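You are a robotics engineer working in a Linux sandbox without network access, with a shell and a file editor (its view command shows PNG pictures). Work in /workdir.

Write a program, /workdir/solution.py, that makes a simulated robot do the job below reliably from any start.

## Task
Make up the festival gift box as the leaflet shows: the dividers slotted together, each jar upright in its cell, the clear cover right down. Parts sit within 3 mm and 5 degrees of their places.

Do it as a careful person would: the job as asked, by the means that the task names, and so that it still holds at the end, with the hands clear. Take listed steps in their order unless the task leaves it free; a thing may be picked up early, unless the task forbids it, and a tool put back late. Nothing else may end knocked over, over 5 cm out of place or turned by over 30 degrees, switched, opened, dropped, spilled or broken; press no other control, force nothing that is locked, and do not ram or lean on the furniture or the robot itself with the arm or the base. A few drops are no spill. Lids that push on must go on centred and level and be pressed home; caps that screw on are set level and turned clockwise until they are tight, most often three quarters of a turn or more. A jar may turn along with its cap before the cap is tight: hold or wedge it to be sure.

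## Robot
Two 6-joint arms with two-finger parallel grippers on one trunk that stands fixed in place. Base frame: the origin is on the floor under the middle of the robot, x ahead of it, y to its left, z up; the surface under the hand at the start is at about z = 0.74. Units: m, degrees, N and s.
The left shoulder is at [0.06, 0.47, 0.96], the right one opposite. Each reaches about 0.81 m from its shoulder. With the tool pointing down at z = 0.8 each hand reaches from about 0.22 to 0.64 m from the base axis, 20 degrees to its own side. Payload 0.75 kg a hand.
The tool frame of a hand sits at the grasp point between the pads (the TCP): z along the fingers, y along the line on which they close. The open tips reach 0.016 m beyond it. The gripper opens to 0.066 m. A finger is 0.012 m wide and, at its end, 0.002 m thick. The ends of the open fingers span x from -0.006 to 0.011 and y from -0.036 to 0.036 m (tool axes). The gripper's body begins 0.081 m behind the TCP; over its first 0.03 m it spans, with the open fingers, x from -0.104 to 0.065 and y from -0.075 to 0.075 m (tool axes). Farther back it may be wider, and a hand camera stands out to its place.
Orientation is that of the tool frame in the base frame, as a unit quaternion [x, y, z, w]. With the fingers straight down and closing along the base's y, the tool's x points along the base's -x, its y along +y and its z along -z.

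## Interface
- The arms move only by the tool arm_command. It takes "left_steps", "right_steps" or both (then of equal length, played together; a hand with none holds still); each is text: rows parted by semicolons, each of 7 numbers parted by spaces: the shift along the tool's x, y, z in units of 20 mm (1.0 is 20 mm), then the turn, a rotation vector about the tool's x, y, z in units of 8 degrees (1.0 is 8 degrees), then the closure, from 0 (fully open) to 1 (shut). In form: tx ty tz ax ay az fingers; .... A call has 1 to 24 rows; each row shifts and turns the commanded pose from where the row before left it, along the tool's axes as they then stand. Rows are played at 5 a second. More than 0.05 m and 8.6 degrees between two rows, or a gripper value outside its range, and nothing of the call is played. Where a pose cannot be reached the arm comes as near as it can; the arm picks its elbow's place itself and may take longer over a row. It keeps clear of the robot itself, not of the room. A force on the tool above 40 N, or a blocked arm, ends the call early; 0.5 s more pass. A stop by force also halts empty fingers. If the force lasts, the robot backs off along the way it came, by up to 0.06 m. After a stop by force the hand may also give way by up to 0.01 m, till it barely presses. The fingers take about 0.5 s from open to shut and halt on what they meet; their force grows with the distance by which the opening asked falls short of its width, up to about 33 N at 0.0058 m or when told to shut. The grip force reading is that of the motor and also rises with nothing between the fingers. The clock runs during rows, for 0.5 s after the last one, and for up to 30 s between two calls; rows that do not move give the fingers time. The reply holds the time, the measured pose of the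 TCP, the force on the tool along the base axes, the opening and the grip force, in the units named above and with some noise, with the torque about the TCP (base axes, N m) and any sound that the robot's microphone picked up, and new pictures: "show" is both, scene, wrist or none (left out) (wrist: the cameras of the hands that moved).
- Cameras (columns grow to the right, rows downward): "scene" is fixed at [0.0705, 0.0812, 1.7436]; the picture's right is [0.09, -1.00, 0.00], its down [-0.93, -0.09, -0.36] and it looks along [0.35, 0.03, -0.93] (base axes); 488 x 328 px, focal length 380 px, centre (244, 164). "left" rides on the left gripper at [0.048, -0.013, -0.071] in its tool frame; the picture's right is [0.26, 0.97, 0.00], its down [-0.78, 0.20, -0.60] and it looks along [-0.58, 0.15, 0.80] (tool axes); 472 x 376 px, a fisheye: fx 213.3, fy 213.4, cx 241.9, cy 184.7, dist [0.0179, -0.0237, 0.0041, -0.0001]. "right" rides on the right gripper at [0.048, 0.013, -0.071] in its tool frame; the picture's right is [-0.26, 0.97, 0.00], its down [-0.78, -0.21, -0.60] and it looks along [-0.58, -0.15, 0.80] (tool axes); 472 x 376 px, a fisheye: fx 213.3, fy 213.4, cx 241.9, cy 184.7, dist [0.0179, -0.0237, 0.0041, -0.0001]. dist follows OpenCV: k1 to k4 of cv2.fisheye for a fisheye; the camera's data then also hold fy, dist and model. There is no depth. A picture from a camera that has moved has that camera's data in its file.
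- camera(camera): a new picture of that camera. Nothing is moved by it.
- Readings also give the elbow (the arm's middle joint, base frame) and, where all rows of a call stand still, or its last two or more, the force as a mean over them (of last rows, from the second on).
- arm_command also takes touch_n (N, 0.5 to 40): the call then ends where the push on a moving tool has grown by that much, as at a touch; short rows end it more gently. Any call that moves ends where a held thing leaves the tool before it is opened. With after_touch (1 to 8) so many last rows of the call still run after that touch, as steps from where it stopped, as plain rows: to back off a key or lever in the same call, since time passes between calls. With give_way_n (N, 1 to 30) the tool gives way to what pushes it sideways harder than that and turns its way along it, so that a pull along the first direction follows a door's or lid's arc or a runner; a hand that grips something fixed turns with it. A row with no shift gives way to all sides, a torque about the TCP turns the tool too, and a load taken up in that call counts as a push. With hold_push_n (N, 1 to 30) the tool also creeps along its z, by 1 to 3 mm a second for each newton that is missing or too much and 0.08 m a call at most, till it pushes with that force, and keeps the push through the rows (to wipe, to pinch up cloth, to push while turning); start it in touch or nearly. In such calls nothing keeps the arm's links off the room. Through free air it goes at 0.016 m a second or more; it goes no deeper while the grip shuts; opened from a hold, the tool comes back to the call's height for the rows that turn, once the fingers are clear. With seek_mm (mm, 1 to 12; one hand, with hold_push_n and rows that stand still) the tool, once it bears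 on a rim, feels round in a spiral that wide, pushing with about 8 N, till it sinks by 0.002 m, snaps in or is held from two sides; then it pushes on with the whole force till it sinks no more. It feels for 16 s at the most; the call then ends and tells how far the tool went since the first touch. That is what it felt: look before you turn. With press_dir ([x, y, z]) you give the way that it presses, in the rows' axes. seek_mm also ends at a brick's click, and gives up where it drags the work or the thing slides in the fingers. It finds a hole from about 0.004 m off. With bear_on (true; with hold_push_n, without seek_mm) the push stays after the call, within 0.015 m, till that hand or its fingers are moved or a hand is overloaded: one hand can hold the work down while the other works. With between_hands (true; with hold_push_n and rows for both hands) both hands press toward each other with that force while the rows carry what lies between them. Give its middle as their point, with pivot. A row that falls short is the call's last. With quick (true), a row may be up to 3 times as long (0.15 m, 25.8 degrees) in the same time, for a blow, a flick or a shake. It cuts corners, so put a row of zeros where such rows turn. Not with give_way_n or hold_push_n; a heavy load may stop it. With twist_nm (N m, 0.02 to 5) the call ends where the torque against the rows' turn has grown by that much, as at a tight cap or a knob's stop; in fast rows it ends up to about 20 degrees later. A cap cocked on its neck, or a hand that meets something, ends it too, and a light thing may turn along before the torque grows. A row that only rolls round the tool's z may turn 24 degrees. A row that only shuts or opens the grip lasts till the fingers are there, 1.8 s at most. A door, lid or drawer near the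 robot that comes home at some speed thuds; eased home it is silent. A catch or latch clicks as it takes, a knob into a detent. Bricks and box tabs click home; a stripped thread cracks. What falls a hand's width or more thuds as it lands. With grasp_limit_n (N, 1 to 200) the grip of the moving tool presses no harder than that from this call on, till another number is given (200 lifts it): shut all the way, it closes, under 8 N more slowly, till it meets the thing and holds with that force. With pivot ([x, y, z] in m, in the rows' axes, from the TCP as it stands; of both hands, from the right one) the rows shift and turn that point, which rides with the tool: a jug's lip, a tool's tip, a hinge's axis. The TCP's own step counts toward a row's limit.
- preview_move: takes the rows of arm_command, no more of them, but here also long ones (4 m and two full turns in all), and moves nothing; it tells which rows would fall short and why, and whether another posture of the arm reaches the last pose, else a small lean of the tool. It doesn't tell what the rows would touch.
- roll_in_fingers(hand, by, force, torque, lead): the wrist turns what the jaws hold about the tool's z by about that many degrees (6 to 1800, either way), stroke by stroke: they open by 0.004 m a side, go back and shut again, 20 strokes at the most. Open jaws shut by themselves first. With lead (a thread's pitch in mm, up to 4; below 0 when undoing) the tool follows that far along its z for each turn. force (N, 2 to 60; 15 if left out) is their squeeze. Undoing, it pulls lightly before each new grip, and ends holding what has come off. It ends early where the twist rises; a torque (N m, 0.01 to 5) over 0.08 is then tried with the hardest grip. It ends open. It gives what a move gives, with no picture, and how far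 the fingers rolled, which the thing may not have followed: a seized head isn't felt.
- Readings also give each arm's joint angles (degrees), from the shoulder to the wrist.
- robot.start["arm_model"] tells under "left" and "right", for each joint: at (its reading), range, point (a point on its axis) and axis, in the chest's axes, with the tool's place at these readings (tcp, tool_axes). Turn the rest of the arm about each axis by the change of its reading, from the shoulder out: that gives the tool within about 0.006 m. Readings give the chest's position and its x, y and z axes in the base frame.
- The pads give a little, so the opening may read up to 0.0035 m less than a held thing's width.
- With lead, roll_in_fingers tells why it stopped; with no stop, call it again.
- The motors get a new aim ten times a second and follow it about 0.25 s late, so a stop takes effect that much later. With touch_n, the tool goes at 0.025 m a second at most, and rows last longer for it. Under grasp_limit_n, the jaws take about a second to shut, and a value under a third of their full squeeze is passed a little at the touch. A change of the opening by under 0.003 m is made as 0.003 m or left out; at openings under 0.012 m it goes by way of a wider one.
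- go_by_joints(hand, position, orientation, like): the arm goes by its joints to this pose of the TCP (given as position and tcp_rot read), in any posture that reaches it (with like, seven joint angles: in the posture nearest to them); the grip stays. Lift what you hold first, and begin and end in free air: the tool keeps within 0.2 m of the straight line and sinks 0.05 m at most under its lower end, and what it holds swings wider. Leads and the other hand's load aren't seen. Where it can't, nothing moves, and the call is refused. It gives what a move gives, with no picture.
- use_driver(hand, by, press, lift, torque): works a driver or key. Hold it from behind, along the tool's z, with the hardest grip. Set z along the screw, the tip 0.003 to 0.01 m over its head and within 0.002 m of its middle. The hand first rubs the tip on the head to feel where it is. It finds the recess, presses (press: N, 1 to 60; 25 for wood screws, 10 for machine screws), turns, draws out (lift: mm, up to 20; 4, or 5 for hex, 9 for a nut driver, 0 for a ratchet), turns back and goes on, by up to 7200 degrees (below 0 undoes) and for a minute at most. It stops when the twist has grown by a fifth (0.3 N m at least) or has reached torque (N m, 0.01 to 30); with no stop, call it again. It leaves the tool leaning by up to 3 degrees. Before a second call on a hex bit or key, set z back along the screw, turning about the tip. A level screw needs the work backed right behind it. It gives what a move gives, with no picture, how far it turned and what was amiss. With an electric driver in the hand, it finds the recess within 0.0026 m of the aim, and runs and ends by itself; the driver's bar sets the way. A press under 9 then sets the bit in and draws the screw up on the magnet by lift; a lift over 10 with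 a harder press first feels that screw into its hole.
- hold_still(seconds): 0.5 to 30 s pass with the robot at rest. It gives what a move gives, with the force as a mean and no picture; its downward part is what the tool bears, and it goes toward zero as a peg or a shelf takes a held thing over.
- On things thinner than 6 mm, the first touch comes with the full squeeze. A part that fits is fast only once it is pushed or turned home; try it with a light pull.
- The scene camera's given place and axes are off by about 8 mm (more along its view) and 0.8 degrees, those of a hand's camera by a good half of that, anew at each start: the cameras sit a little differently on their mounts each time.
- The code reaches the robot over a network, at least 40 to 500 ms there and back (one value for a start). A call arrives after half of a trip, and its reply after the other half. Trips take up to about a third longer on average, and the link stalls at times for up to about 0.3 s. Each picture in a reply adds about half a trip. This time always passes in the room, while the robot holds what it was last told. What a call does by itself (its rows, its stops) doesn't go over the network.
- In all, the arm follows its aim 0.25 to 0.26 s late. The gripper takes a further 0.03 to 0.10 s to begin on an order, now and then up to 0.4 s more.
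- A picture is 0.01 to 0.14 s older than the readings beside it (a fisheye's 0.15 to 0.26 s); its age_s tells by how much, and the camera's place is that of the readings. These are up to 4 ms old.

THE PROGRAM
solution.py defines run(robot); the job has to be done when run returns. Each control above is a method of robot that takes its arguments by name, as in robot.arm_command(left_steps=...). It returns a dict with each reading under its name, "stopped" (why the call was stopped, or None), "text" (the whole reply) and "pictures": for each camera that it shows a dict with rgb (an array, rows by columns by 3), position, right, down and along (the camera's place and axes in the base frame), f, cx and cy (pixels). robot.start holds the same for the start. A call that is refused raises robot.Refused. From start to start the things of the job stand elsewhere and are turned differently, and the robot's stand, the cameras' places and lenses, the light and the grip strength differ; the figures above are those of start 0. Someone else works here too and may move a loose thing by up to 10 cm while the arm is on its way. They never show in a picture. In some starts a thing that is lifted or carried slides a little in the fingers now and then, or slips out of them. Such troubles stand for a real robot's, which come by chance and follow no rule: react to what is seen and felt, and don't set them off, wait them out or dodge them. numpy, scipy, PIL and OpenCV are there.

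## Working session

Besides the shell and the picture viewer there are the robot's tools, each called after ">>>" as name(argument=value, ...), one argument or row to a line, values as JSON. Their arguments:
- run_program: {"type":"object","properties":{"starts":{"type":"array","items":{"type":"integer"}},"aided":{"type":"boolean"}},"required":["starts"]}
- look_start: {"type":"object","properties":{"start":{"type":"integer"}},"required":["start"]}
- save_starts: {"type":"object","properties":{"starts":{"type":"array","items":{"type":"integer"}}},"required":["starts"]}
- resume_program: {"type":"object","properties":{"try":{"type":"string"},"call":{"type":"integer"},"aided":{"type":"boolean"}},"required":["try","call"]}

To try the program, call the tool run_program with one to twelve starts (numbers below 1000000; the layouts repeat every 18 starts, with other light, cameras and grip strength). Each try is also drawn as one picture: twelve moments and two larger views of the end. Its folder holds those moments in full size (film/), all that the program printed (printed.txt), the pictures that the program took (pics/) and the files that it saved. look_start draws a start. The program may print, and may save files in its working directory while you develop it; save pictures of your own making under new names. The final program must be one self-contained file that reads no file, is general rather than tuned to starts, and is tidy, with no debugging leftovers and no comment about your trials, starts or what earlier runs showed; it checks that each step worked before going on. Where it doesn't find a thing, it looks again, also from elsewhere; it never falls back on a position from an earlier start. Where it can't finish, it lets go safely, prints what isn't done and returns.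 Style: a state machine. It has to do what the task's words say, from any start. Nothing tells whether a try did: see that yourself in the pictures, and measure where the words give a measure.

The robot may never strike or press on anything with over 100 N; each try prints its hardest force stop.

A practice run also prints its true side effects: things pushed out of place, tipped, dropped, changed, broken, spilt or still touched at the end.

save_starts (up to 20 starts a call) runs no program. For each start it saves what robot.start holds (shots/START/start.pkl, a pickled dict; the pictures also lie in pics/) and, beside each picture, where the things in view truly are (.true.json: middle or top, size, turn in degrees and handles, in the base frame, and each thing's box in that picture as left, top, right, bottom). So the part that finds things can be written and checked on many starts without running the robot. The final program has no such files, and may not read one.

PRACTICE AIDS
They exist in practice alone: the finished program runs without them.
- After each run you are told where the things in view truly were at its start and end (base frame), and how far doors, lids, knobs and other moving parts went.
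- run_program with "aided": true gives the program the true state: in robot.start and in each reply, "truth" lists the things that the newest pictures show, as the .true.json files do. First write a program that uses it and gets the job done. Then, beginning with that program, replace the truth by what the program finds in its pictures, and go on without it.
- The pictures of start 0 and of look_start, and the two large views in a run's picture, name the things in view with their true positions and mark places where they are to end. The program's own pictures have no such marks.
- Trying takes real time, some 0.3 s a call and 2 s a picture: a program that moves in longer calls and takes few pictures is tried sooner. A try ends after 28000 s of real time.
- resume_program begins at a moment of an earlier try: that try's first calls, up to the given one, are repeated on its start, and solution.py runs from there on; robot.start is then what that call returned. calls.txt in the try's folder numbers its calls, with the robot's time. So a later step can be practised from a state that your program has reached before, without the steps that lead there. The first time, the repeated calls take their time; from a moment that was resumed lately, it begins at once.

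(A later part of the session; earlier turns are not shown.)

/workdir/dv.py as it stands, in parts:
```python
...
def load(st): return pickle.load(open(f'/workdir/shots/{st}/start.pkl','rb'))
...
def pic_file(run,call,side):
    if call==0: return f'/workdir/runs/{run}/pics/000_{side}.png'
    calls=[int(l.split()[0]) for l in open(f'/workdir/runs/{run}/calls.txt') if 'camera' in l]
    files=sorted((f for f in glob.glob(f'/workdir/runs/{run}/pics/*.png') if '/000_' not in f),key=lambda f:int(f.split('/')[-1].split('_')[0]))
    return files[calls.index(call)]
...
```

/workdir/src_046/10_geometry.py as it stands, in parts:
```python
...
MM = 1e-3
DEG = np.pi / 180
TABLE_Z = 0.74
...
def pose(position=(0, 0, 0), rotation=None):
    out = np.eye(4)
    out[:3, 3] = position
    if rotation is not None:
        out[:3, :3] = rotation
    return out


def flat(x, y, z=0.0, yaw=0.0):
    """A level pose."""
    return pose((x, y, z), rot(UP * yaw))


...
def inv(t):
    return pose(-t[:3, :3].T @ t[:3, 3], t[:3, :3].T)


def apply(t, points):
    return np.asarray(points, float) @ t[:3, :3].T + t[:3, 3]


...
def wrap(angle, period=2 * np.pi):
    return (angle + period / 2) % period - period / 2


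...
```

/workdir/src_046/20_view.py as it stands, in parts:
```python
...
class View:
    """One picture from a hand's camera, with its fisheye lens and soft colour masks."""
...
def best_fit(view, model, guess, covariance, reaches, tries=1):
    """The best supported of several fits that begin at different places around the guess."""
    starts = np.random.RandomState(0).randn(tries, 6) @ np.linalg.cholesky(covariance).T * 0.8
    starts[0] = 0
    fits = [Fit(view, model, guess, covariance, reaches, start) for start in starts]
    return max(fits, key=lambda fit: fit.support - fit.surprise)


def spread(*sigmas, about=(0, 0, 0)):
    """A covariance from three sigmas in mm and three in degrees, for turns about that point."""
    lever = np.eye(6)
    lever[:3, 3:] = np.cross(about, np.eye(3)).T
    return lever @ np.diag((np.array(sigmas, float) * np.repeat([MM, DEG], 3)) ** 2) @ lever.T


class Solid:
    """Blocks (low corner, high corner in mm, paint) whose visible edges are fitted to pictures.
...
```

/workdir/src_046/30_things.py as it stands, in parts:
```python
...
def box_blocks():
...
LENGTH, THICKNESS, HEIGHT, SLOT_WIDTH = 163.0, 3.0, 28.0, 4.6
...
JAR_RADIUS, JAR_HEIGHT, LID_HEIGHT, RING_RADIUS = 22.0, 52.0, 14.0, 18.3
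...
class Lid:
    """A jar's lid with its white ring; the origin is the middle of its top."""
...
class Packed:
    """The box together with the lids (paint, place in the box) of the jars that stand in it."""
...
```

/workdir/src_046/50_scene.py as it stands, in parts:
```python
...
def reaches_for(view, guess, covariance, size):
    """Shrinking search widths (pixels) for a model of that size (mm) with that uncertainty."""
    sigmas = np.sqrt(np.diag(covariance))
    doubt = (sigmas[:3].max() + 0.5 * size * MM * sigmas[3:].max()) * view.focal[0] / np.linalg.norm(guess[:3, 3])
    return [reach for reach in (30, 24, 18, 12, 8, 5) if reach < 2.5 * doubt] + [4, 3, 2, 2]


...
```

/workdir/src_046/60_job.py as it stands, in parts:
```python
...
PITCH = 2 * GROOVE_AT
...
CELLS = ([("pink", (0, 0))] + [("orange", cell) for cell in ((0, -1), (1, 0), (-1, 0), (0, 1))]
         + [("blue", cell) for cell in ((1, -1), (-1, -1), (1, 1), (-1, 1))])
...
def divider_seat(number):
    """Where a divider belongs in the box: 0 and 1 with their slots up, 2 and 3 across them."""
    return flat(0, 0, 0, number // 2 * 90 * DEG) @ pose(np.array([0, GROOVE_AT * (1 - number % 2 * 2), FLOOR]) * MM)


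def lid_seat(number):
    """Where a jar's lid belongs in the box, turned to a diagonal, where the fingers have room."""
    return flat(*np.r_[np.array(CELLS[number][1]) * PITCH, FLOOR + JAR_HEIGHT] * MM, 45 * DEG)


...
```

```bash
cd /workdir && cat src/20_view.py | sed -n 55,309p
```

```text
    def stretch(self, theta):
        k, t2 = self.dist, theta * theta
        return 1 + t2 * (k[0] + t2 * (k[1] + t2 * (k[2] + t2 * k[3])))

    def grid(self):
        return np.stack(np.meshgrid(np.arange(self.width), np.arange(self.height)), -1)

    def table_colour(self):
        """The commonest pale colour where the table should be; its tint comes from what is not overexposed."""
        rays = self.rays(self.grid()[::3, ::3]) @ self.read_pose[:3, :3].T
        eye = self.read_pose[:3, 3]
        spots = eye + rays * ((TABLE_Z - eye[2]) / np.minimum(rays[..., 2], -1e-3))[..., None]
        colours = self.soft[::3, ::3][(np.abs(spots[..., 0] - 0.47) < 0.17) & (np.abs(spots[..., 1]) < 0.55)]
        colours = colours[colours[:, 2] > 0.6 * np.percentile(colours[:, 2], 90)]
        tints = colours[colours.max(1) <= max(250, np.percentile(colours.max(1), 10))]
        return np.median(tints / tints[:, 1:2], axis=0) * np.median(colours[:, 1])

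    def unhidden(self):
        """1 where the picture shows the room, 0 on the black fingers and outside the lens' circle."""
        grid = self.grid()
        dark = (self.value < 0.42) & (self.saturation < 0.3) | (self.value < 0.06)
        dark &= grid[..., 1] > 95
        dark = cv2.morphologyEx(dark.astype(np.uint8), cv2.MORPH_OPEN, np.ones((3, 3), np.uint8))
        outside = np.linalg.norm(grid - np.array([self.width, self.height]) / 2, axis=-1) > 0.478 * self.width
        return (1 - np.maximum(dark, outside)).astype(np.float32)

    def mask(self, paint):
        if paint not in self.masks:
            hue, width, low, high = PAINTS[paint]
            mask = (ramp(np.abs(wrap(self.hue - hue, 360)), width + 4, width - 4)
                    * ramp(self.saturation, 0.7 * low, 1.3 * low)
                    * (self.saturation < high) * (self.value > 0.06)).astype(np.float32)
            if paint == "red":
                # The gold band round the box counts as box.
                closed = cv2.morphologyEx(mask, cv2.MORPH_CLOSE, disc(9))
                mask = np.maximum(mask, closed * ramp(self.saturation, 0.2, 0.3)).astype(np.float32)
            self.masks[paint] = mask
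        return self.masks[paint]

    @staticmethod
    def sample(image, pixels):
        """Bilinear samples; zero outside the picture."""
        count = pixels.size // 2
        padded = np.zeros((max(1, -(-count // 1024)) * 1024, 2), np.float32)
        padded[:count] = pixels.reshape(-1, 2)
        out = cv2.remap(image, padded.reshape(-1, 1024, 2), None, cv2.INTER_LINEAR)
        return out.reshape((-1,) + image.shape[2:])[:count].reshape(pixels.shape[:-1] + image.shape[2:])

    def across(self, points, tangents):
        """Pixels of camera-frame points, and the picture's normals to their tangents."""
        at = self.pixels(points)
        along = unit(self.pixels(points + 1e-4 * tangents) - at)
        return at, np.c_[-along[:, 1], along[:, 0]]

    def profiles(self, image, at, normals, offsets):
        along = np.c_[normals[:, 1], -normals[:, 0]][:, None]
        line = at[:, None] + offsets[None, :, None] * normals[:, None]
        return sum(self.sample(image, line + k * along) for k in (-1, 0, 1)) / 3


# ---------------------------------------------------------------- fitting models to edges

def best_peaks(strength, merit, offsets, reach):
    """For each profile the sub-pixel offset of its best peak, and whether it has one."""
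    peak = np.zeros(strength.shape, bool)
    peak[:, 1:-1] = (strength[:, 1:-1] >= strength[:, :-2]) & (strength[:, 1:-1] > strength[:, 2:])
    score = peak * merit * (np.abs(offsets) <= reach) * np.exp(-0.5 * (offsets / (0.7 * reach)) ** 2)
    rows, k = np.arange(len(score)), np.clip(score.argmax(1), 1, len(offsets) - 2)
    a, b, c = strength[rows, k - 1], strength[rows, k], strength[rows, k + 1]
    step = offsets[1] - offsets[0]
    return offsets[k] + step / 2 * (a - c) / np.minimum(a - 2 * b + c, -1e-6), score[rows, k] > 0


def find_steps(view, at, normals, reach, suits, clear=True):
    """Looks along the normals for colour steps. suits(sides) rates each place, where sides(image) gives
    the image's values just before and just behind it."""
    offsets = np.arange(-np.ceil(reach) - 3, np.ceil(reach) + 3.1, 0.5)
    colour = view.profiles(view.rgb, at, normals, offsets)
    slope = np.linalg.norm(colour[:, 2:] - colour[:, :-2], axis=-1)
    slope = (slope[:, 2:-4] + 2 * slope[:, 3:-3] + slope[:, 4:-2]) / 4

    def sides(image):
        values = view.profiles(image, at, normals, offsets)
        return values[:, :-8], values[:, 8:]

    merit = np.sqrt(slope) * (slope > 3.5) * suits(sides)
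    if clear:
        merit *= np.minimum(*sides(view.open)) > 0.7
    return best_peaks(slope, merit, offsets[4:-4], reach)


def find_lines(view, image, at, normals, reach, half_width, least):
    """Looks along the normals for thin bright lines of the image."""
    lag = int(round(2 * half_width))
    offsets = np.arange(-np.ceil(reach) - 1 - lag / 2, np.ceil(reach) + 1.1 + lag / 2, 0.5)
    values = view.profiles(image, at, normals, offsets)
    middle, before, behind = values[:, lag:-lag], values[:, :-2 * lag], values[:, 2 * lag:]
    height = middle - np.maximum(before, behind)
    seen = view.profiles(view.open, at, normals, offsets)
    merit = np.sqrt(np.maximum(height, 0)) * (height > least)
    merit *= np.minimum(seen[:, :-2 * lag], seen[:, 2 * lag:]) > 0.7
    return best_peaks(2 * middle - before - behind, merit, offsets[lag:-lag], reach)


class Matches:
    """Model points with the picture's edges that were found for them."""

    def __init__(self, view, points, at, normals, found, weights=1.0):
        offsets, good = found
        self.expected = int((view.sample(view.open, at) > 0.9).sum())
        self.points, self.normals = points[good], normals[good]
        self.targets = at[good] + offsets[good, None] * normals[good]
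        self.weights = (weights * np.ones(len(points)))[good]

    def __add__(self, other):
        for name in ("points", "normals", "targets", "weights"):
            setattr(self, name, np.concatenate([getattr(self, name), getattr(other, name)]))
        self.expected += other.expected
        return self

    def keep(self, which):
        self.expected *= which.mean() if len(which) else 1
        for name in ("points", "normals", "targets", "weights"):
            setattr(self, name, getattr(self, name)[which])
        return self

    def residuals(self, view, t):
        return ((view.pixels(apply(t, self.points)) - self.targets) * self.normals).sum(1)


class Fit:
    """A model's pose in the camera's frame, refined from a guess with a covariance.

    Corrections are shifts and turns in the model's own frame. `info` is what the picture alone tells, `support`
    counts the edge points that agree, `share` is their part of those in view, `surprise` the distance from the guess.
    """

    def __init__(self, view, model, guess, covariance, reaches, start=None):
        prior = np.linalg.inv(covariance)
        self.six = np.zeros(6) if start is None else np.array(start, float)
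        for reach in reaches:
            matches = model.match(view, guess @ to_pose(self.six), reach)
            scale = max(0.35, reach / 5)
            for _ in range(4):
                error = matches.residuals(view, guess @ to_pose(self.six))
                slopes = np.stack([matches.residuals(view, guess @ to_pose(self.six + step)) - error
                                   for step in np.eye(6) * 1e-6], 1) / 1e-6
                weights = matches.weights / (1 + (error / scale) ** 2) / (2.5 * scale) ** 2
                self.info = slopes.T @ (slopes * weights[:, None])
                self.six = np.linalg.solve(self.info + prior, self.info @ self.six - slopes.T @ (weights * error))
        self.pose = guess @ to_pose(self.six)
        note("matches", self, matches, view)
        self.support = float(np.exp(-0.5 * (matches.residuals(view, self.pose) / 0.7) ** 2).sum())
        self.share = self.support / max(matches.expected, 1)
        self.surprise = float(self.six @ prior @ self.six)


def best_fit(view, model, guess, covariance, reaches, tries=1):
    """The best supported of several fits that begin at different places around the guess."""
    starts = np.random.RandomState(0).randn(tries, 6) @ np.linalg.cholesky(covariance).T * 0.8
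    starts[0] = 0
    fits = [Fit(view, model, guess, covariance, reaches, start) for start in starts]
    return max(fits, key=lambda fit: fit.support - fit.surprise)


def spread(*sigmas, about=(0, 0, 0)):
    """A covariance from three sigmas in mm and three in degrees, for turns about that point."""
    lever = np.eye(6)
    lever[:3, 3:] = np.cross(about, np.eye(3)).T
    return lever @ np.diag((np.array(sigmas, float) * np.repeat([MM, DEG], 3)) ** 2) @ lever.T


class Solid:
    """Blocks (low corner, high corner in mm, paint) whose visible edges are fitted to pictures.

    Blocks without paint only hide things."""

    def __init__(self, blocks, spacing=4.0):
        corners = np.array([block[:2] for block in blocks], float)
        self.low, self.high = corners.min(1) * MM, corners.max(1) * MM
        self.paints = np.array([block[2] for block in blocks] + [""])
        samples = []
        for low, high, paint in zip(self.low, self.high, self.paints):
            for axis in range(3 if paint else 0):
                count = int(np.ceil((high[axis] - low[axis]) / MM / spacing))
                count = count if count > 2 else count + 1
                for a in (low, high):
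                    for b in (low, high):
                        row = np.zeros((count, 4))
                        row[:, axis] = np.linspace(low[axis], high[axis], count + 2)[1:-1]
                        row[:, (axis + 1) % 3], row[:, (axis + 2) % 3] = a[(axis + 1) % 3], b[(axis + 2) % 3]
                        row[:, 3] = axis
                        samples.append(row)
        samples = np.unique(np.vstack(samples).round(6), axis=0)
        self.points, self.tangents = samples[:, :3], np.eye(3)[samples[:, 3].astype(int)]

    def cast(self, eye, rays):
        """Distance, paint and face axis of the first block that each ray meets."""
        inverse = (1 / np.where(np.abs(rays) < 1e-9, 1e-9, rays)).astype(np.float32).T[:, :, None]
        a = (self.low - eye).astype(np.float32).T[:, None] * inverse
        b = (self.high - eye).astype(np.float32).T[:, None] * inverse
        enter = np.minimum(a, b)
        first = enter.max(0)
        first[(first > np.maximum(a, b).min(0)) | (first < 0)] = 9
        rows, block = np.arange(len(rays)), first.argmin(1)
        distance = first[rows, block]
        return distance, np.where(distance < 9, block, -1), enter[:, rows, block].argmax(0)

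    def match(self, view, t, reach):
        every = slice(None, None, 2 if reach > 4 else 1)
        points, tangents = self.points[every], self.tangents[every]
        at, normals = view.across(apply(t, points), tangents @ t[:3, :3].T)
        eye = inv(t)[:3, 3]
        distance = np.linalg.norm(points - eye, axis=1)
        keep = (np.abs(at - view.centre) < view.centre + reach).all(1)
        keep[keep] = self.cast(eye, unit(points[keep] - eye))[0] > distance[keep] - 0.3 * MM
        points, at, normals, distance = points[keep], at[keep], normals[keep], distance[keep]
        (da, ba, fa), (db, bb, fb) = (self.cast(eye, view.rays(at + k * normals) @ t[:3, :3]) for k in (-1.2, 1.2))
        pa, pb = self.paints[ba], self.paints[bb]
        outline = pa != pb
        top_a = (fa == 2) & ((fb != 2) | (da < db - 8 * MM))
        top_b = (fb == 2) & ((fa != 2) | (db < da - 8 * MM))
        keep = outline | (top_a ^ top_b) & (pa != "") & (reach <= 8)
        keep &= np.minimum(da, db) > distance - 6 * MM
        keep &= ~((ba >= 0) & (pa == "") & (da < db)) & ~((bb >= 0) & (pb == "") & (db < da))
        front = np.where(pa == "", pb, np.where(pb == "", pa, np.where(da < db, pa, pb)))
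        sign = np.where(outline, np.where(front == pa, 1, -1), np.where(top_a, 1, -1))[keep, None]
        weights = np.where(points[:, 2] > self.low[:, 2].min() + 7 * MM, 1.0, np.where(outline, 0.6, 0.15))[keep]
        outline, front = outline[keep, None], front[keep]

        def suits(sides):
            light_a, light_b = sides(view.value)
            merit = np.zeros(light_a.shape, np.float32)
            for paint in set(front):
                a, b = sides(view.mask(paint))
                rating = np.where(outline, ramp(sign * (a - b), 0.2, 0.7),
                                  (sign * (light_a - light_b) > 0.02) * ramp(np.minimum(a, b), 0.2, 0.6))
                merit += rating * (front == paint)[:, None]
            return merit

        found = find_steps(view, at[keep], normals[keep], reach, suits)
        return Matches(view, points[keep], at[keep], normals[keep], found, weights)


class Screened:
    """A model of which only those points count that a solid (with its pose in the camera's frame) leaves in view."""

    def __init__(self, model, solid, place):
        self.model, self.solid, self.back = model, solid, inv(place)

    def match(self, view, t, reach):
        matches = self.model.match(view, t, reach)
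        rays = apply(self.back @ t, matches.points) - UP * 2 * MM - self.back[:3, 3]
        return matches.keep(self.solid.cast(self.back[:3, 3], unit(rays))[0] > np.linalg.norm(rays, axis=1) - MM)
```

```bash
cd /workdir && cat src/25_plan.py src/30_things.py
```

```text
# ---------------------------------------------------------------- searching the table from above

CELL = 2.5 * MM
PLAN_X, PLAN_Y = np.arange(0.15, 0.78, CELL), np.arange(-0.56, 0.60, CELL)


def plan(view, camera, image, height):
    """The image as it lies on the level plane that many mm over the table, and where that plane is seen."""
    x, y = np.meshgrid(PLAN_X, PLAN_Y, indexing="ij")
    pixels = view.pixels(apply(inv(camera), np.stack([x, y, np.full_like(x, TABLE_Z + height * MM)], -1)))
    seen = view.sample(view.open, pixels)
    return view.sample(image, pixels) * seen, seen


def footprint(view, camera, image, heights):
    """1 where the image is set at all of these heights, -1 where it is clear at any, 0 where unseen."""
    plans = [plan(view, camera, image, height) for height in heights]
    return np.min([value for value, _ in plans], 0) - np.max([seen - value for value, seen in plans], 0)


def search(evidence, shape, size, yaws):
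    """Score (1 at best) and level pose at which shape(x, y), in mm and within size, suits the evidence best."""
    axis = np.arange(-int(size * MM / CELL), int(size * MM / CELL) + 1) * CELL / MM
    x, y = np.meshgrid(axis, axis, indexing="ij")
    best = (-9.0, None)
    for yaw in yaws:
        c, s = np.cos(yaw), np.sin(yaw)
        kernel = shape(c * x + s * y, c * y - s * x).astype(np.float32)
        kernel /= 2 * np.where(kernel > 0, kernel[kernel > 0].sum(), -kernel[kernel < 0].sum())
        _, score, _, (j, i) = cv2.minMaxLoc(cv2.filter2D(evidence, -1, kernel, borderType=cv2.BORDER_CONSTANT))
        if score > best[0]:
            best = (score, flat(PLAN_X[i], PLAN_Y[j], TABLE_Z, yaw))
    return best


# ---------------------------------------------------------------- the things (mm)

PLINTH, PLINTH_TOP = 94.0, 4.0
WALL_IN, GROOVE_END, WALL_OUT, RIM, FLOOR = 78.4, 82.3, 85.7, 35.0, 5.0
GROOVE_AT, GROOVE_WIDTH = 26.62, 4.1


def quarter_turns(blocks):
    out = []
    for k in range(4):
        turn = rot(UP * k * 90 * DEG).round()
        out += [(turn @ low, turn @ high, paint) for low, high, paint in blocks]
    return out


def box_blocks():
    a, b = GROOVE_AT - GROOVE_WIDTH / 2, GROOVE_AT + GROOVE_WIDTH / 2
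    side = [((GROOVE_END, -WALL_OUT, PLINTH_TOP), (WALL_OUT, WALL_OUT, RIM), "red")]
    side += [((WALL_IN, y0, FLOOR), (GROOVE_END, y1, RIM - 0.3), "red")
             for y0, y1 in ((-GROOVE_END, -b), (-a, a), (b, WALL_IN))]
    return quarter_turns(side) + [((-PLINTH, -PLINTH, 0), (PLINTH, PLINTH, PLINTH_TOP), "red"),
                                  ((-GROOVE_END, -GROOVE_END, 1), (GROOVE_END, GROOVE_END, FLOOR), "red")]


def search_box(view, camera, before):
    """The box's rough pose, turned by quarters to be nearest to the one before."""
    def shape(x, y):
        r = np.maximum(np.abs(x), np.abs(y))
        return 1.0 * ((r > 74) & (r < 88)) - 1.0 * ((r > 93) & (r < 108))

    score, place = search(footprint(view, camera, view.mask("red"), (2, RIM)), shape, 150, np.arange(-45, 45, 3) * DEG)
    if score < 0.3:
        return None
    yaw = 0.0 if before is None else yaw_of(before)
    return flat(*place[:3, 3], yaw + wrap(yaw_of(place) - yaw, 90 * DEG))


class Fingers:
    """The outlines of the two fingertips in the tool's frame."""

    OUTLINE = np.array([(14.7, 12.6, -13.6), (8.4, 0.3, 16.4), (-1.4, -0.1, 15.5), (-11.6, 2.6, -14.5)])

    def __init__(self, opening):
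        points, tangents = [], []
        for side in (1, -1):
            corners = (self.OUTLINE + [0, opening / 2, 0]) * [1, side, 1] * MM
            for a, b, count in zip(corners, corners[1:], (14, 6, 14)):
                points += list(np.linspace(a, b, count + 2)[1:-1])
                tangents += [unit(b - a) * side] * count
        self.points, self.tangents = np.array(points), np.array(tangents)

    def match(self, view, t, reach):
        def suits(sides):
            before, behind = sides(view.open)
            return ramp(behind - before, 0.2, 0.7)

        at, normals = view.across(apply(t, self.points), self.tangents @ t[:3, :3].T)
        matches = Matches(view, self.points, at, normals, find_steps(view, at, normals, reach, suits, clear=False))
        matches.expected = len(at)
        return matches


LENGTH, THICKNESS, HEIGHT, SLOT_WIDTH = 163.0, 3.0, 28.0, 4.6
BOARD_HALF, BOARD_TOP, RAIL_TOP = np.array([170.0, 100.0]), 10.0, 19.0
RACK = (-150.0, -115.0, -80.0, -45.0)


def divider_blocks(slots_up):
    """A divider lies along its x; its origin is the middle of its lower edge."""
    a, b, t = GROOVE_AT - SLOT_WIDTH / 2, GROOVE_AT + SLOT_WIDTH / 2, THICKNESS / 2
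    whole, cut = ((0, HEIGHT / 2), (HEIGHT / 2, HEIGHT))[::1 if slots_up else -1]
    spans = [(-LENGTH / 2, LENGTH / 2, whole), (-LENGTH / 2, -b, cut), (-a, a, cut), (b, LENGTH / 2, cut)]
    return [((x0, -t, z0), (x1, t, z1), "card") for x0, x1, (z0, z1) in spans]


def top_edge(view, t):
    """For the divider with this pose in the camera's frame: how much of its top edge looks gold,
    and how clearly both slots break that edge (each 0 to 1)."""
    along, aside = np.meshgrid(np.arange(-10, 10.1, 0.5), np.arange(-2, 2.1, 0.5))
    beside, golds, breaks = np.abs(along[0]) > 5, [], []
    for middle in (-GROOVE_AT, GROOVE_AT):
        pixels = view.pixels(apply(t, np.stack([along + middle, aside, 0 * along + HEIGHT], -1) * MM))
        gold, light = view.sample(view.mask("gold"), pixels), view.sample(view.value, pixels)
        row = (gold * light)[:, beside].mean(1).argmax()
        trend = np.polyval(np.polyfit(along[0, beside], light[row, beside], 1), along[0])
        golds.append(gold[row, beside].mean())
        breaks.append(np.abs(light[row] / np.maximum(trend, 0.01) - 1)[~beside].max())
    return np.mean(golds), min(breaks)


def board_blocks(racked):
    """The board with the dividers that stand in those places of its rack."""
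    blocks = [((*-BOARD_HALF, 0), (*BOARD_HALF, BOARD_TOP), "wood")]
    for k in racked:
        blocks.append(((RACK[k] - THICKNESS / 2, -LENGTH / 2, RAIL_TOP),
                       (RACK[k] + THICKNESS / 2, LENGTH / 2, BOARD_TOP + HEIGHT), "gold"))
    return blocks


def rail_blocks():
    return [((x + side * 2.2, -95, BOARD_TOP), (x + side * 7.7, 95, RAIL_TOP), "wood")
            for x in RACK for side in (1, -1)]


def search_board(view, camera, _before):
    """The board's rough pose; its rack is at the near end."""
    def shape(x, y):
        r = np.maximum(np.abs(x) - BOARD_HALF[0], np.abs(y) - BOARD_HALF[1])
        return 1.0 * ((r > -30) & (r < -2)) - 1.0 * ((r > 4) & (r < 24))

    evidence = footprint(view, camera, np.maximum(view.mask("wood"), view.mask("gold")), (2, BOARD_TOP))
    score, place = search(evidence, shape, 230, np.arange(-44, 45, 2) * DEG)
    return place if score > 0.3 else None


JAR_RADIUS, JAR_HEIGHT, LID_HEIGHT, RING_RADIUS = 22.0, 52.0, 14.0, 18.3
TRAY_FLOOR, TRAY_RIM, TRAY_MARGIN = 4.0, 12.0, 42.0
CIRCLE = np.array([rot(UP * k * 7.5 * DEG)[:, 0] for k in range(48)])


class Lid:
    """A jar's lid with its white ring; the origin is the middle of its top."""

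    def __init__(self, paint):
        self.paint = paint

    def match(self, view, t, reach):
        def suits(sides):
            inside, outside = sides(view.mask(self.paint))
            return ramp(inside - outside, 0.2, 0.7)

        eye, tangents = inv(t)[:3, 3], np.cross(UP, CIRCLE) @ t[:3, :3].T
        near = CIRCLE @ eye > JAR_RADIUS * MM
        points = (CIRCLE * JAR_RADIUS - UP * np.where(near, LID_HEIGHT, 0.5)[:, None]) * MM
        at, normals = view.across(apply(t, points), tangents)
        matches = Matches(view, points, at, normals, find_steps(view, at, normals, reach, suits), 0.3)
        if reach <= 5:
            points = CIRCLE * RING_RADIUS * MM
            at, normals = view.across(apply(t, points), tangents)
            half_width = np.clip(1.1 * MM * view.focal[0] / np.linalg.norm(eye), 1.5, 3.5)
            found = find_lines(view, view.paleness, at, normals, reach, half_width, 0.02)
            matches += Matches(view, points, at, normals, found)
        return matches


class Packed:
    """The box together with the lids (paint, place in the box) of the jars that stand in it."""

    def __init__(self, box, lids):
        self.box, self.lids = box, lids

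    def match(self, view, t, reach):
        matches = self.box.match(view, t, reach)
        for paint, point in self.lids:
            lid = Lid(paint).match(view, t @ pose(point), reach)
            lid.points, lid.weights = lid.points + point, 0.3 * lid.weights
            matches += lid
        return matches


def search_lids(view, camera, height):
    """Paints and rough places of the lids whose tops are about that many mm over the table."""
    axis = np.arange(-13, 14) * CELL / MM
    radius = np.hypot(*np.meshgrid(axis, axis))
    inside, around = 1.0 * (radius < 19), 1.0 * ((radius > 26) & (radius < 31))
    kernel = (inside / inside.sum() - 0.5 * around / around.sum()).astype(np.float32) / 1.5
    lids = []
    for paint in ("pink", "orange", "blue"):
        mask = cv2.morphologyEx(view.mask(paint), cv2.MORPH_CLOSE, disc(2))
        scores = cv2.filter2D(footprint(view, camera, mask, (height - 9, height)), -1, kernel)
        for _ in range(6):
            _, score, _, (j, i) = cv2.minMaxLoc(scores)
            if score < 0.45:
                break
            lids.append((score, paint, np.array([PLAN_X[i], PLAN_Y[j], TABLE_Z + height * MM])))
            cv2.circle(scores, (j, i), 15, 0, -1)
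    return [lid[1:] for lid in sorted(lids, key=lambda lid: -lid[0])]


def jar_blocks(paint):
    """A standing jar, roughly round; the origin is the middle of its top."""
    return [((-a, -b, low), (a, b, high), colour) for a, b in ((22, 8), (8, 22), (17, 17))
            for low, high, colour in ((-JAR_HEIGHT, -LID_HEIGHT, "card"), (-LID_HEIGHT, 0, paint))]


COVER_HALF, COVER_TOP, RIBBON_HALF, BOW_TOP = 89.5, 57.4, 5.3, 79.0


class Cover:
    """The clear cover's gold edges and ribbons; the origin is the middle of its lower rim."""

    def __init__(self):
        h, top, r = COVER_HALF, COVER_TOP, RIBBON_HALF
        self.wires = self.samples([((h, -h, top), (h, h, top), 32)])
        self.ribbons = self.samples([((24, -r, top), (h, -r, top), 12), ((h, r, top), (24, r, top), 12)])

    @staticmethod
    def samples(segments):
        points, tangents = [], []
        for k in range(4):
            for a, b, count in segments:
                a, b = np.array([a, b]) @ rot(UP * k * 90 * DEG).T * MM
                points += list(np.linspace(a, b, count + 2)[1:-1])
                tangents += [unit(b - a)] * count
        return np.array(points), np.array(tangents)

    def match(self, view, t, reach):
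        def suits(sides):
            inside, outside = sides(view.mask("gold"))
            return ramp(inside - outside, 0.2, 0.7)

        points, tangents = self.ribbons
        at, normals = view.across(apply(t, points), tangents @ t[:3, :3].T)
        matches = Matches(view, points, at, normals, find_steps(view, at, normals, reach, suits))
        points, tangents = self.wires
        at, normals = view.across(apply(t, points), tangents @ t[:3, :3].T)
        half_width = np.clip(1.6 * MM * view.focal[0] / np.linalg.norm(t[:3, 3]), 2, 3.5)
        found = find_lines(view, view.yellowness, at, normals, reach, half_width, 0.05)
        return matches + Matches(view, points, at, normals, found)


def cover_blocks():
    return [((-COVER_HALF, -COVER_HALF, 0), (COVER_HALF, COVER_HALF, COVER_TOP), "card"),
            ((-25, -25, COVER_TOP), (25, 25, BOW_TOP), "card")]


def search_cover(view, camera, height):
    """The rough pose of the cover whose rim is about that many mm over the table."""
    def shape(x, y):
        across, along = np.minimum(np.abs(x), np.abs(y)), np.maximum(np.abs(x), np.abs(y))
        return (along < 85) * (1.0 * ((across < 5) | (np.hypot(x, y) < 12)) - 1.0 * ((across > 11) & (along > 30)
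                                                                                    & (across < 24)))

    evidence = footprint(view, camera, view.mask("gold"), (height + COVER_TOP,))
    score, place = search(evidence, shape, 100, np.arange(-45, 45, 3) * DEG)
    return pose(UP * height * MM) @ place if score > 0.25 else None
```

```bash
cd /workdir && cat pv.py mont.py && python3 - <<'E'
from dv import *
run='046_start3006'
calls=[int(l.split()[0]) for l in open(f'runs/{run}/calls.txt') if 'camera' in l]
for c in calls[-32:]: print(c,pic_file(run,c,'').split('/')[-1],end='; ')
E
python3 pv.py 046_start3006 3 1 468 470 472 475 479 482 484 502 507
```

```text
import sys
from dv import *
run,cols,sc=sys.argv[1],int(sys.argv[2]),float(sys.argv[3])
mont([np.array(Image.open(pic_file(run,int(c),'left')).convert('RGB')) for c in sys.argv[4:]],'v/a.png',cols,sc)
import sys, numpy as np, cv2
from PIL import Image
def mont(files, out, cols=3, scale=1.0, labels=None):
    ims=[np.array(Image.open(f).convert('RGB')) if isinstance(f,str) else f for f in files]
    ims=[cv2.resize(i,None,fx=scale,fy=scale,interpolation=cv2.INTER_CUBIC if scale>=1 else cv2.INTER_AREA) for i in ims]
    h=max(i.shape[0] for i in ims); w=max(i.shape[1] for i in ims)
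    rows=(len(ims)+cols-1)//cols
    S=np.zeros((rows*h,cols*w,3),np.uint8)
    for i,im in enumerate(ims):
        im=im.copy()
        lab=labels[i] if labels else (files[i].split('/')[-1][:-4] if isinstance(files[i],str) else str(i))
        cv2.putText(im,str(lab),(3,14),0,0.5,(0,255,0),1)
        S[(i//cols)*h:(i//cols)*h+im.shape[0],(i%cols)*w:(i%cols)*w+im.shape[1]]=im
    Image.fromarray(S).save(out)
if __name__=='__main__':
    mont(sys.argv[4:],sys.argv[1],int(sys.argv[2]),float(sys.argv[3]))
421 468_left.png; 426 473_left.png; 428 475_left.png; 431 478_left.png; 434 481_left.png; 436 483_left.png; 440 487_left.png; 442 489_left.png; 444 492_left.png; 446 494_left.png; 448 496_left.png; 450 498_left.png; 454 502_left.png; 457 505_left.png; 459 507_left.png; 465 513_left.png; 468 516_left.png; 470 519_left.png; 472 521_left.png; 475 524_right.png; 479 528_right.png; 482 531_left.png; 484 533_left.png; 487 537_right.png; 489 539_right.png; 492 542_right.png; 496 546_right.png; 498 548_right.png; 500 550_right.png; 502 552_right.png; 504 554_right.png; 507 557_right.png; 
```

View /workdir/v/a.png

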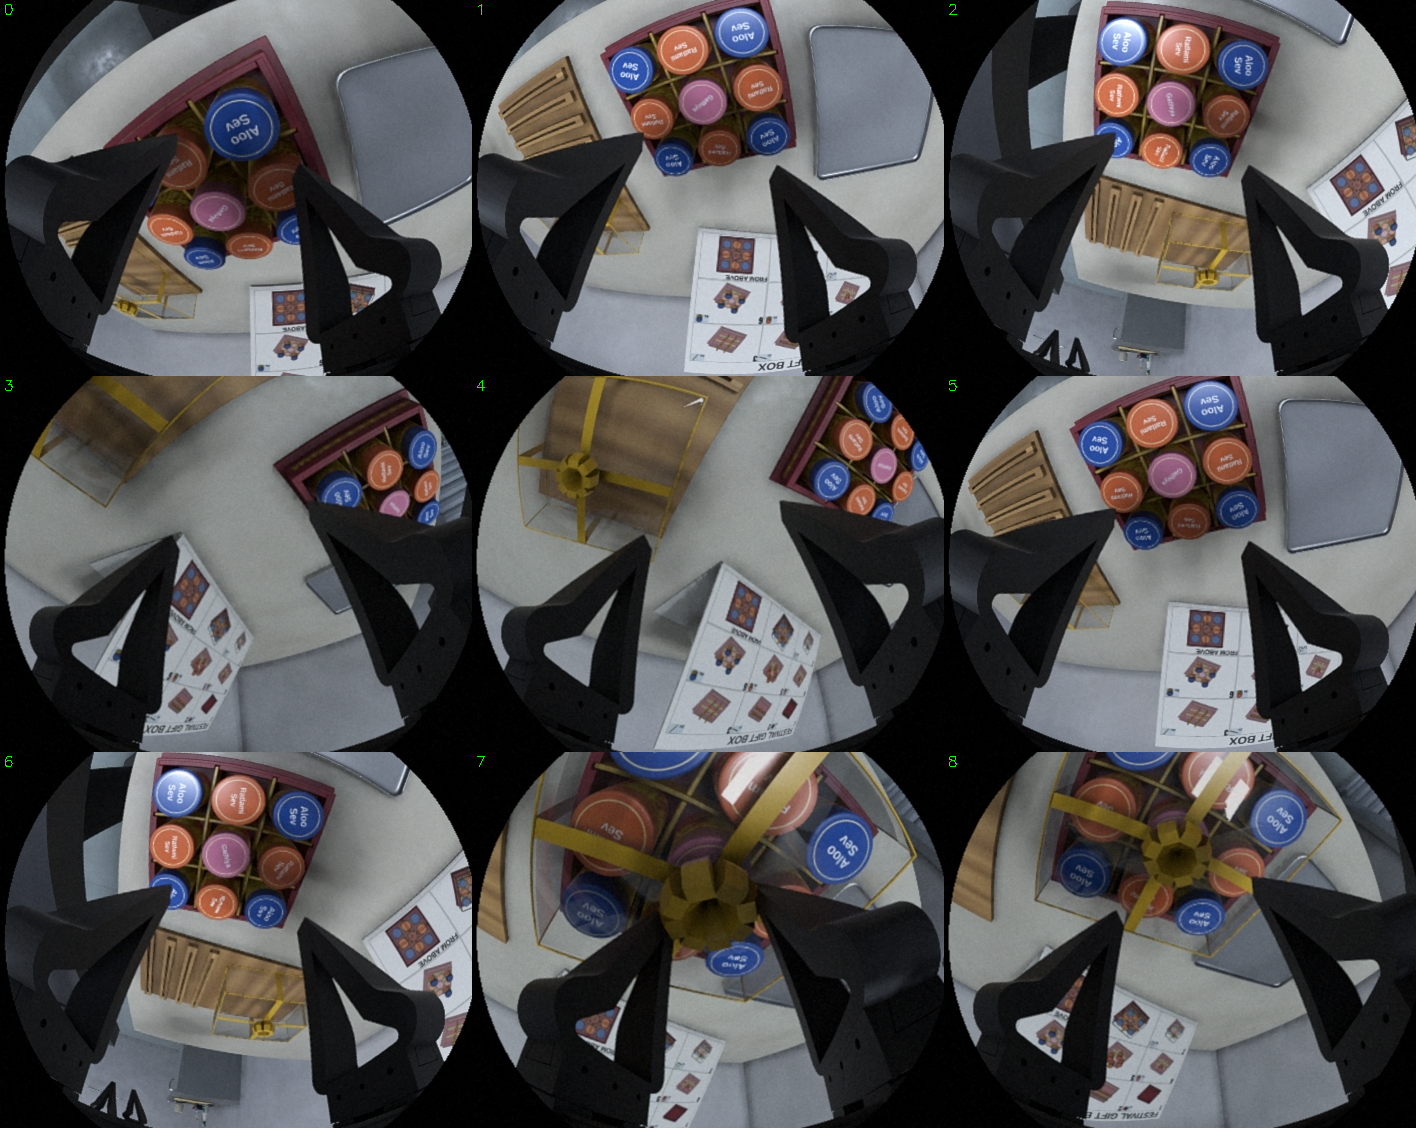

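```bash
cd /workdir && cat runs/046_start3006/pics/531_left.json | head -40; cat > insp.py <<'E'
import sys
from dv import *
def vload(f,white=None):
    p=json.load(open(f[:-4]+'.json'))
    p={k:(np.array(v) if isinstance(v,list) else v) for k,v in p.items()}
    p['rgb']=np.array(Image.open(f).convert('RGB')); return View(p,white)
def solid():
    blocks=[]
    for n in range(4):
        ends=np.array([(-LENGTH,-THICKNESS,0),(LENGTH,THICKNESS,2*HEIGHT)])/2
        blocks.append((*(apply(divider_seat(n),ends*MM)/MM).round(2),""))
    for n in range(9):
        top=lid_seat(n)[:3,3]/MM
        blocks+=[(top-[a,b,JAR_HEIGHT],top+[a,b,1],"") for a,b in ((23,10),(10,23),(19,19))]
    return Solid(box_blocks()+blocks)
S=solid()
def measure(v,box,lids_too=True):
    cam=v.read_pose; cov=spread(15,15,10,4,4,4)
    lids=[(CELLS[k][0],lid_seat(k)[:3,3]) for k in range(9)]
    g=inv(cam)@box
    f=best_fit(v,Packed(S,lids),g,cov,reaches_for(v,g,cov,100),8)
    cov=spread(3,3,3,1,1,1)
    f=best_fit(v,Packed(S,lids) if lids_too else S,f.pose,cov,[4,3,2,2],1)
    out=[]
    for k in range(9):
        cov=spread(2,2,0.5,0.5,0.5,0.1); g=f.pose@lid_seat(k)
        l=best_fit(v,Lid(CELLS[k][0]),g,cov,reaches_for(v,g,cov,60),4)
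        out.append(np.r_[((inv(f.pose)@l.pose)[:3,3]-lid_seat(k)[:3,3])[:2]/MM,l.share])
    return f,np.array(out)
if __name__=='__main__':
    run=sys.argv[1]; box=flat(float(sys.argv[2])*MM,float(sys.argv[3])*MM,TABLE_Z,float(sys.argv[4])*DEG)
    for n in sys.argv[5:]:
        v=vload(f'runs/{run}/pics/{n}.png')
        for t in (True,False):
            f,o=measure(v,box,t); print(n,t,'sh %.2f'%f.share,' '.join('(%.1f %.1f)'%tuple(x[:2]) for x in o), 'sh', o[:,2].round(1))
E
python3 insp.py 046_start3006 356 45 7.6 519_left 521_left 531_left 533_left 516_left 557_right
```

```text
{"position": [0.2962, 0.0702, 0.9838], "right": [0.0783, 0.9966, -0.0256], "down": [0.7422, -0.0412, 0.669], "along": [0.6656, -0.0714, -0.7429], "f": 213.3, "cx": 241.9, "cy": 184.7, "fy": 213.4, "dist": [0.0179, -0.0237, 0.0041, -0.0001], "model": "fisheye", "age_s": 0.177}519_left True sh 0.64 (-0.0 0.2) (-0.3 -0.7) (0.3 0.3) (0.3 0.2) (0.2 0.2) (-0.3 -0.1) (-0.9 1.4) (0.1 -0.2) (0.2 -0.9) sh [0.8 0.8 0.6 0.8 0.8 0.7 0.8 0.8 0.9]
519_left False sh 0.61 (-0.1 0.2) (-0.4 -0.6) (0.2 0.3) (0.4 0.3) (0.2 0.1) (-0.5 -0.1) (-0.9 1.5) (0.1 -0.3) (0.4 -0.8) sh [0.8 0.8 0.7 0.8 0.8 0.7 0.8 0.8 0.9]
521_left True sh 0.65 (-0.2 0.1) (-0.4 -0.7) (0.1 0.6) (0.1 -0.1) (-0.1 0.0) (-0.3 0.4) (-1.0 1.0) (0.0 -0.1) (0.1 -1.1) sh [0.8 0.7 0.8 0.8 0.7 0.8 0.6 0.8 0.5]
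521_left False sh 0.71 (-0.5 0.4) (-0.7 -0.4) (-0.3 0.8) (-0.1 0.2) (-0.4 0.2) (-0.6 0.5) (-1.2 1.4) (-0.4 0.1) (-0.1 -0.8) sh [0.8 0.7 0.8 0.8 0.7 0.7 0.6 0.8 0.5]
531_left True sh 0.63 (-0.2 0.2) (-0.4 -0.7) (0.3 0.4) (0.2 0.1) (0.1 0.2) (-0.4 -0.1) (-0.9 1.3) (0.0 -0.1) (0.1 -0.9) sh [0.8 0.8 0.7 0.8 0.8 0.6 0.8 0.7 0.9]
531_left False sh 0.61 (-0.7 0.4) (-0.9 -0.5) (-0.2 0.6) (-0.3 0.4) (-0.5 0.4) (-0.8 0.0) (-1.5 1.7) (-0.5 0.1) (-0.4 -0.8) sh [0.8 0.8 0.7 0.8 0.8 0.7 0.8 0.7 0.9]
533_left True sh 0.65 (-0.2 0.2) (-0.4 -0.6) (0.1 0.6) (0.1 -0.1) (-0.0 0.1) (-0.3 0.3) (-1.0 1.0) (0.0 -0.1) (0.1 -1.0) sh [0.8 0.7 0.8 0.8 0.7 0.7 0.6 0.8 0.5]
533_left False sh 0.71 (-0.5 0.4) (-0.7 -0.4) (-0.2 0.8) (-0.0 0.2) (-0.3 0.3) (-0.6 0.5) (-1.2 1.4) (-0.3 0.1) (-0.0 -0.7) sh [0.8 0.7 0.8 0.8 0.7 0.7 0.6 0.8 0.5]
516_left True sh 0.62 (-0.1 0.2) (-0.3 -0.8) (0.5 0.4) (0.1 0.3) (0.2 0.3) (0.0 -0.2) (-0.0 -0.0) (0.2 0.2) (0.2 -0.9) sh [0.5 0.7 0.6 0.7 0.7 0.6 0.  0.5 0.8]
516_left False sh 0.77 (0.0 0.3) (-0.1 -0.9) (0.7 0.5) (0.2 0.4) (0.2 0.4) (0.3 -0.2) (-0.0 -0.0) (0.2 0.3) (0.2 -0.8) sh [0.5 0.6 0.6 0.7 0.7 0.6 0.  0.6 0.8]
557_right True sh 0.48 (0.5 0.3) (-0.1 -0.4) (0.5 0.7) (0.4 0.4) (0.3 0.4) (-0.1 0.4) (-0.7 1.5) (0.3 0.1) (0.3 -0.6) sh [0.1 0.6 0.6 0.3 0.6 0.7 0.9 0.8 0.8]
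557_right False sh 0.65 (0.5 0.5) (0.0 -0.3) (0.6 0.7) (0.6 0.6) (0.5 0.5) (0.1 0.4) (-0.6 1.7) (0.5 0.1) (0.5 -0.5) sh [0.1 0.6 0.6 0.3 0.6 0.7 0.9 0.8 0.8]
```

```bash
cd /workdir && python3 - <<'E'
from dv import *
# feasible set of box poses given all rounded truth (box, dividers +-0.55 play) -> range of the corner jar's offset
rng=np.random.RandomState(0); n=400000
bx=356+rng.uniform(-.5,.5,n); by=45+rng.uniform(-.5,.5,n); yaw=np.radians(8+rng.uniform(-.5,.5,n))
def loc(x,y):
    x=x+rng.uniform(-.5,.5,n)-bx; y=y+rng.uniform(-.5,.5,n)-by
    return np.cos(yaw)*x+np.sin(yaw)*y,-np.sin(yaw)*x+np.cos(yaw)*y
J={(-1,-1):(309,-12),(0,1):(349,98),(-1,1):(296,90),(0,-1):(362,-7),(0,0):(355,46),(-1,0):(303,39),(1,-1):(415,0),(1,0):(408,53),(1,1):(401,105)}
vis=dict(zip([c for _,c in CELLS],[(-.2,.25),(-.5,-.55),(.1,.55),(.1,.2),(0,.2),(-.45,.2),(-1.1,1.35),(0,-.1),(.1,-.9)]))
w=np.ones(n)
for c,p in J.items():
    a,b=loc(*p); a-=c[0]*PITCH; b-=c[1]*PITCH
    if c==(-1,-1): A,B=a,b
    else: w*=np.exp(-0.5*((a-vis[c][0])**2+(b-vis[c][1])**2)/0.35**2)
    print(c,np.round([a.mean(),b.mean()],1),vis[c])
r=np.hypot(A,B); w/=w.sum()
print('box',(w*bx).sum(),(w*by).sum(),np.degrees((w*yaw).sum()))
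print('range',r.min(),r.max(),'weighted mean',(w*r).sum(),'sd',np.sqrt((w*r*r).sum()-(w*r).sum()**2),'P(>3)',(w*(r>3)).sum(), (w*A).sum(),(w*B).sum())
w2=w*np.exp(-0.5*((A+1.1)**2+(B-1.35)**2)/0.4**2); w2/=w2.sum(); print('with own vision',(w2*r).sum(),(w2*(r>3)).sum())
E
```

```text
(-1, -1) [-1.2  3.3] (-1.1, 1.35)
(0, 1) [0.4 0.2] (0, 0.2)
(-1, 1) [ 0.1 -0.3] (0.1, -0.9)
(0, -1) [-1.3  0.9] (-0.5, -0.55)
(0, 0) [-0.9  1.1] (-0.2, 0.25)
(-1, 0) [-0.1  1.4] (0.1, 0.2)
(1, -1) [-1.1  0.5] (-0.45, 0.2)
(1, 0) [-0.6  0.7] (0.1, 0.55)
(1, 1) [-0.3 -0.1] (0, -0.1)
box 355.62912795888343 45.39138371218393 7.668285838673554
range 1.8554389481046134 5.390514569833238 weighted mean 2.662377324944623 sd 0.3223511941973912 P(>3) 0.15326587745044193 -0.6143178702015988 2.56675951395774
with own vision 2.3602056910495626 0.001793702206058288
```

```bash
cd /workdir && cat > bias.py <<'E'
import io,contextlib
with contextlib.redirect_stdout(io.StringIO()):
    from end046 import D
from insp import *
rows=[]
for st,(b,y,d,j,c) in D.items():
    run=f'046_start{st}'
    box=flat(b[0]*MM,b[1]*MM,TABLE_Z,wrap(y,90)*DEG)
    fs=sorted(glob.glob(f'runs/{run}/pics/*.png'),key=lambda f:int(f.split('/')[-1].split('_')[0]))[-18:]
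    got=[]
    for f in fs:
        v=vload(f); eye=(inv(box)@v.read_pose)[:3,3]
        if not (0.19<eye[2]<0.27 and np.linalg.norm(eye[:2])<0.12 and 'left' in f): continue
        fit,o=measure(v,box)
        if fit.share>0.5 and (o[:,2]>0.4).sum()>=8: got.append((f.split('/')[-1],o))
    o=np.mean([g[1] for g in got[-2:]],0)[:,:2]
    q=apply(inv(box),np.c_[np.array(j)*MM,np.zeros(9)])[:,:2]/MM
    cells=np.array([c for _,c in CELLS]); t=np.zeros((9,2))
    for p in q:
        k=np.linalg.norm(cells*PITCH-p,axis=1).argmin(); t[k]=p-cells[k]*PITCH
    # remove the rigid part of the difference (box rounding)
    A=np.zeros((18,3)); A[0::2,0]=1; A[1::2,1]=1; A[0::2,2]=-cells[:,1]; A[1::2,2]=cells[:,0]
    e=(t-o).ravel(); x=np.linalg.lstsq(A,e,rcond=None)[0]; res=(e-A@x).reshape(9,2)
    print(st,[g[0] for g in got],'rigid',x.round(2),'vis max %.1f'%np.linalg.norm(o,axis=1).max(),'res max %.1f'%np.linalg.norm(res,axis=1).max())
    rows.append((o,t,res,x))
pickle.dump(rows,open('bias.pkl','wb'))
O,T,R,X=[np.array([r[i] for r in rows]) for i in range(4)]
print('vision mean per cell\n',O.mean(0).T,'\nsd\n',O.std(0).T)
print('truth mean per cell\n',T.mean(0).T)
print('residual mean per cell\n',R.mean(0).T,'\nsd',R.std(), 'rigid mean',X.mean(0),'sd',X.std(0))
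print('slope truth on vision',((O-O.mean(1,keepdims=True))*(R)).sum()/((O-O.mean(1,keepdims=True))**2).sum()+1)
print('vision radii',np.sort(np.linalg.norm(O,axis=2).ravel())[::-1][:25])
E
python3 bias.py
```

```text
3000 ['500_left.png', '503_left.png'] rigid [-0.37  0.49  0.41] vis max 1.3 res max 1.2
3001 ['491_left.png', '493_left.png'] rigid [0.62 0.08 0.21] vis max 1.4 res max 0.9
3002 ['498_left.png', '500_left.png'] rigid [ 0.71 -0.15  0.03] vis max 1.0 res max 0.7
3003 ['478_left.png', '480_left.png'] rigid [ 0.11  0.45 -0.05] vis max 1.6 res max 0.7
3004 ['525_left.png', '527_left.png'] rigid [ 0.87  0.11 -0.12] vis max 2.5 res max 1.4
3005 ['543_left.png', '545_left.png'] rigid [ 0.13 -0.09 -0.29] vis max 1.7 res max 0.8
3006 ['519_left.png', '521_left.png', '531_left.png', '533_left.png'] rigid [-0.4   0.81 -0.47] vis max 1.5 res max 1.1
3007 ['459_left.png', '462_left.png'] rigid [-0.34  0.51 -0.27] vis max 1.1 res max 1.0
3008 ['463_left.png', '465_left.png'] rigid [-0.1   0.55  0.2 ] vis max 1.2 res max 0.9
3009 ['528_left.png', '530_left.png'] rigid [-0.24  0.42 -0.41] vis max 1.4 res max 0.8
vision mean per cell
 [[-0.09 -0.3   0.42  0.06  0.27 -0.22  0.   -0.18 -0.27]
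 [ 0.08 -0.31 -0.1  -0.3  -0.15 -0.26  0.07  0.43  0.15]] 
sd
 [[0.35 0.36 0.25 0.42 0.43 0.67 0.57 0.31 0.51]
 [0.48 0.59 0.33 0.56 0.63 0.56 0.59 0.46 0.52]]
truth mean per cell
 [[ 0.04 -0.26  0.22  0.5   0.39 -0.46  0.47 -0.39  0.08]
 [ 0.4   0.31  0.    0.15 -0.11  0.26  0.97  0.26  0.19]]
residual mean per cell
 [[ 0.03  0.02 -0.3   0.34 -0.06 -0.26  0.44 -0.39  0.17]
 [ 0.    0.3  -0.13  0.05 -0.27  0.29  0.51 -0.41 -0.35]] 
sd 0.38393585892405424 rigid mean [ 0.1   0.32 -0.08] sd [0.45 0.3  0.28]
slope truth on vision 0.9429175817962169
vision radii [2.5  1.66 1.58 1.52 1.41 1.37 1.32 1.29 1.26 1.17 1.16 1.14 1.09 1.08 1.05 1.03 0.99 0.98 0.97 0.96 0.96 0.9  0.88 0.86 0.85]
```

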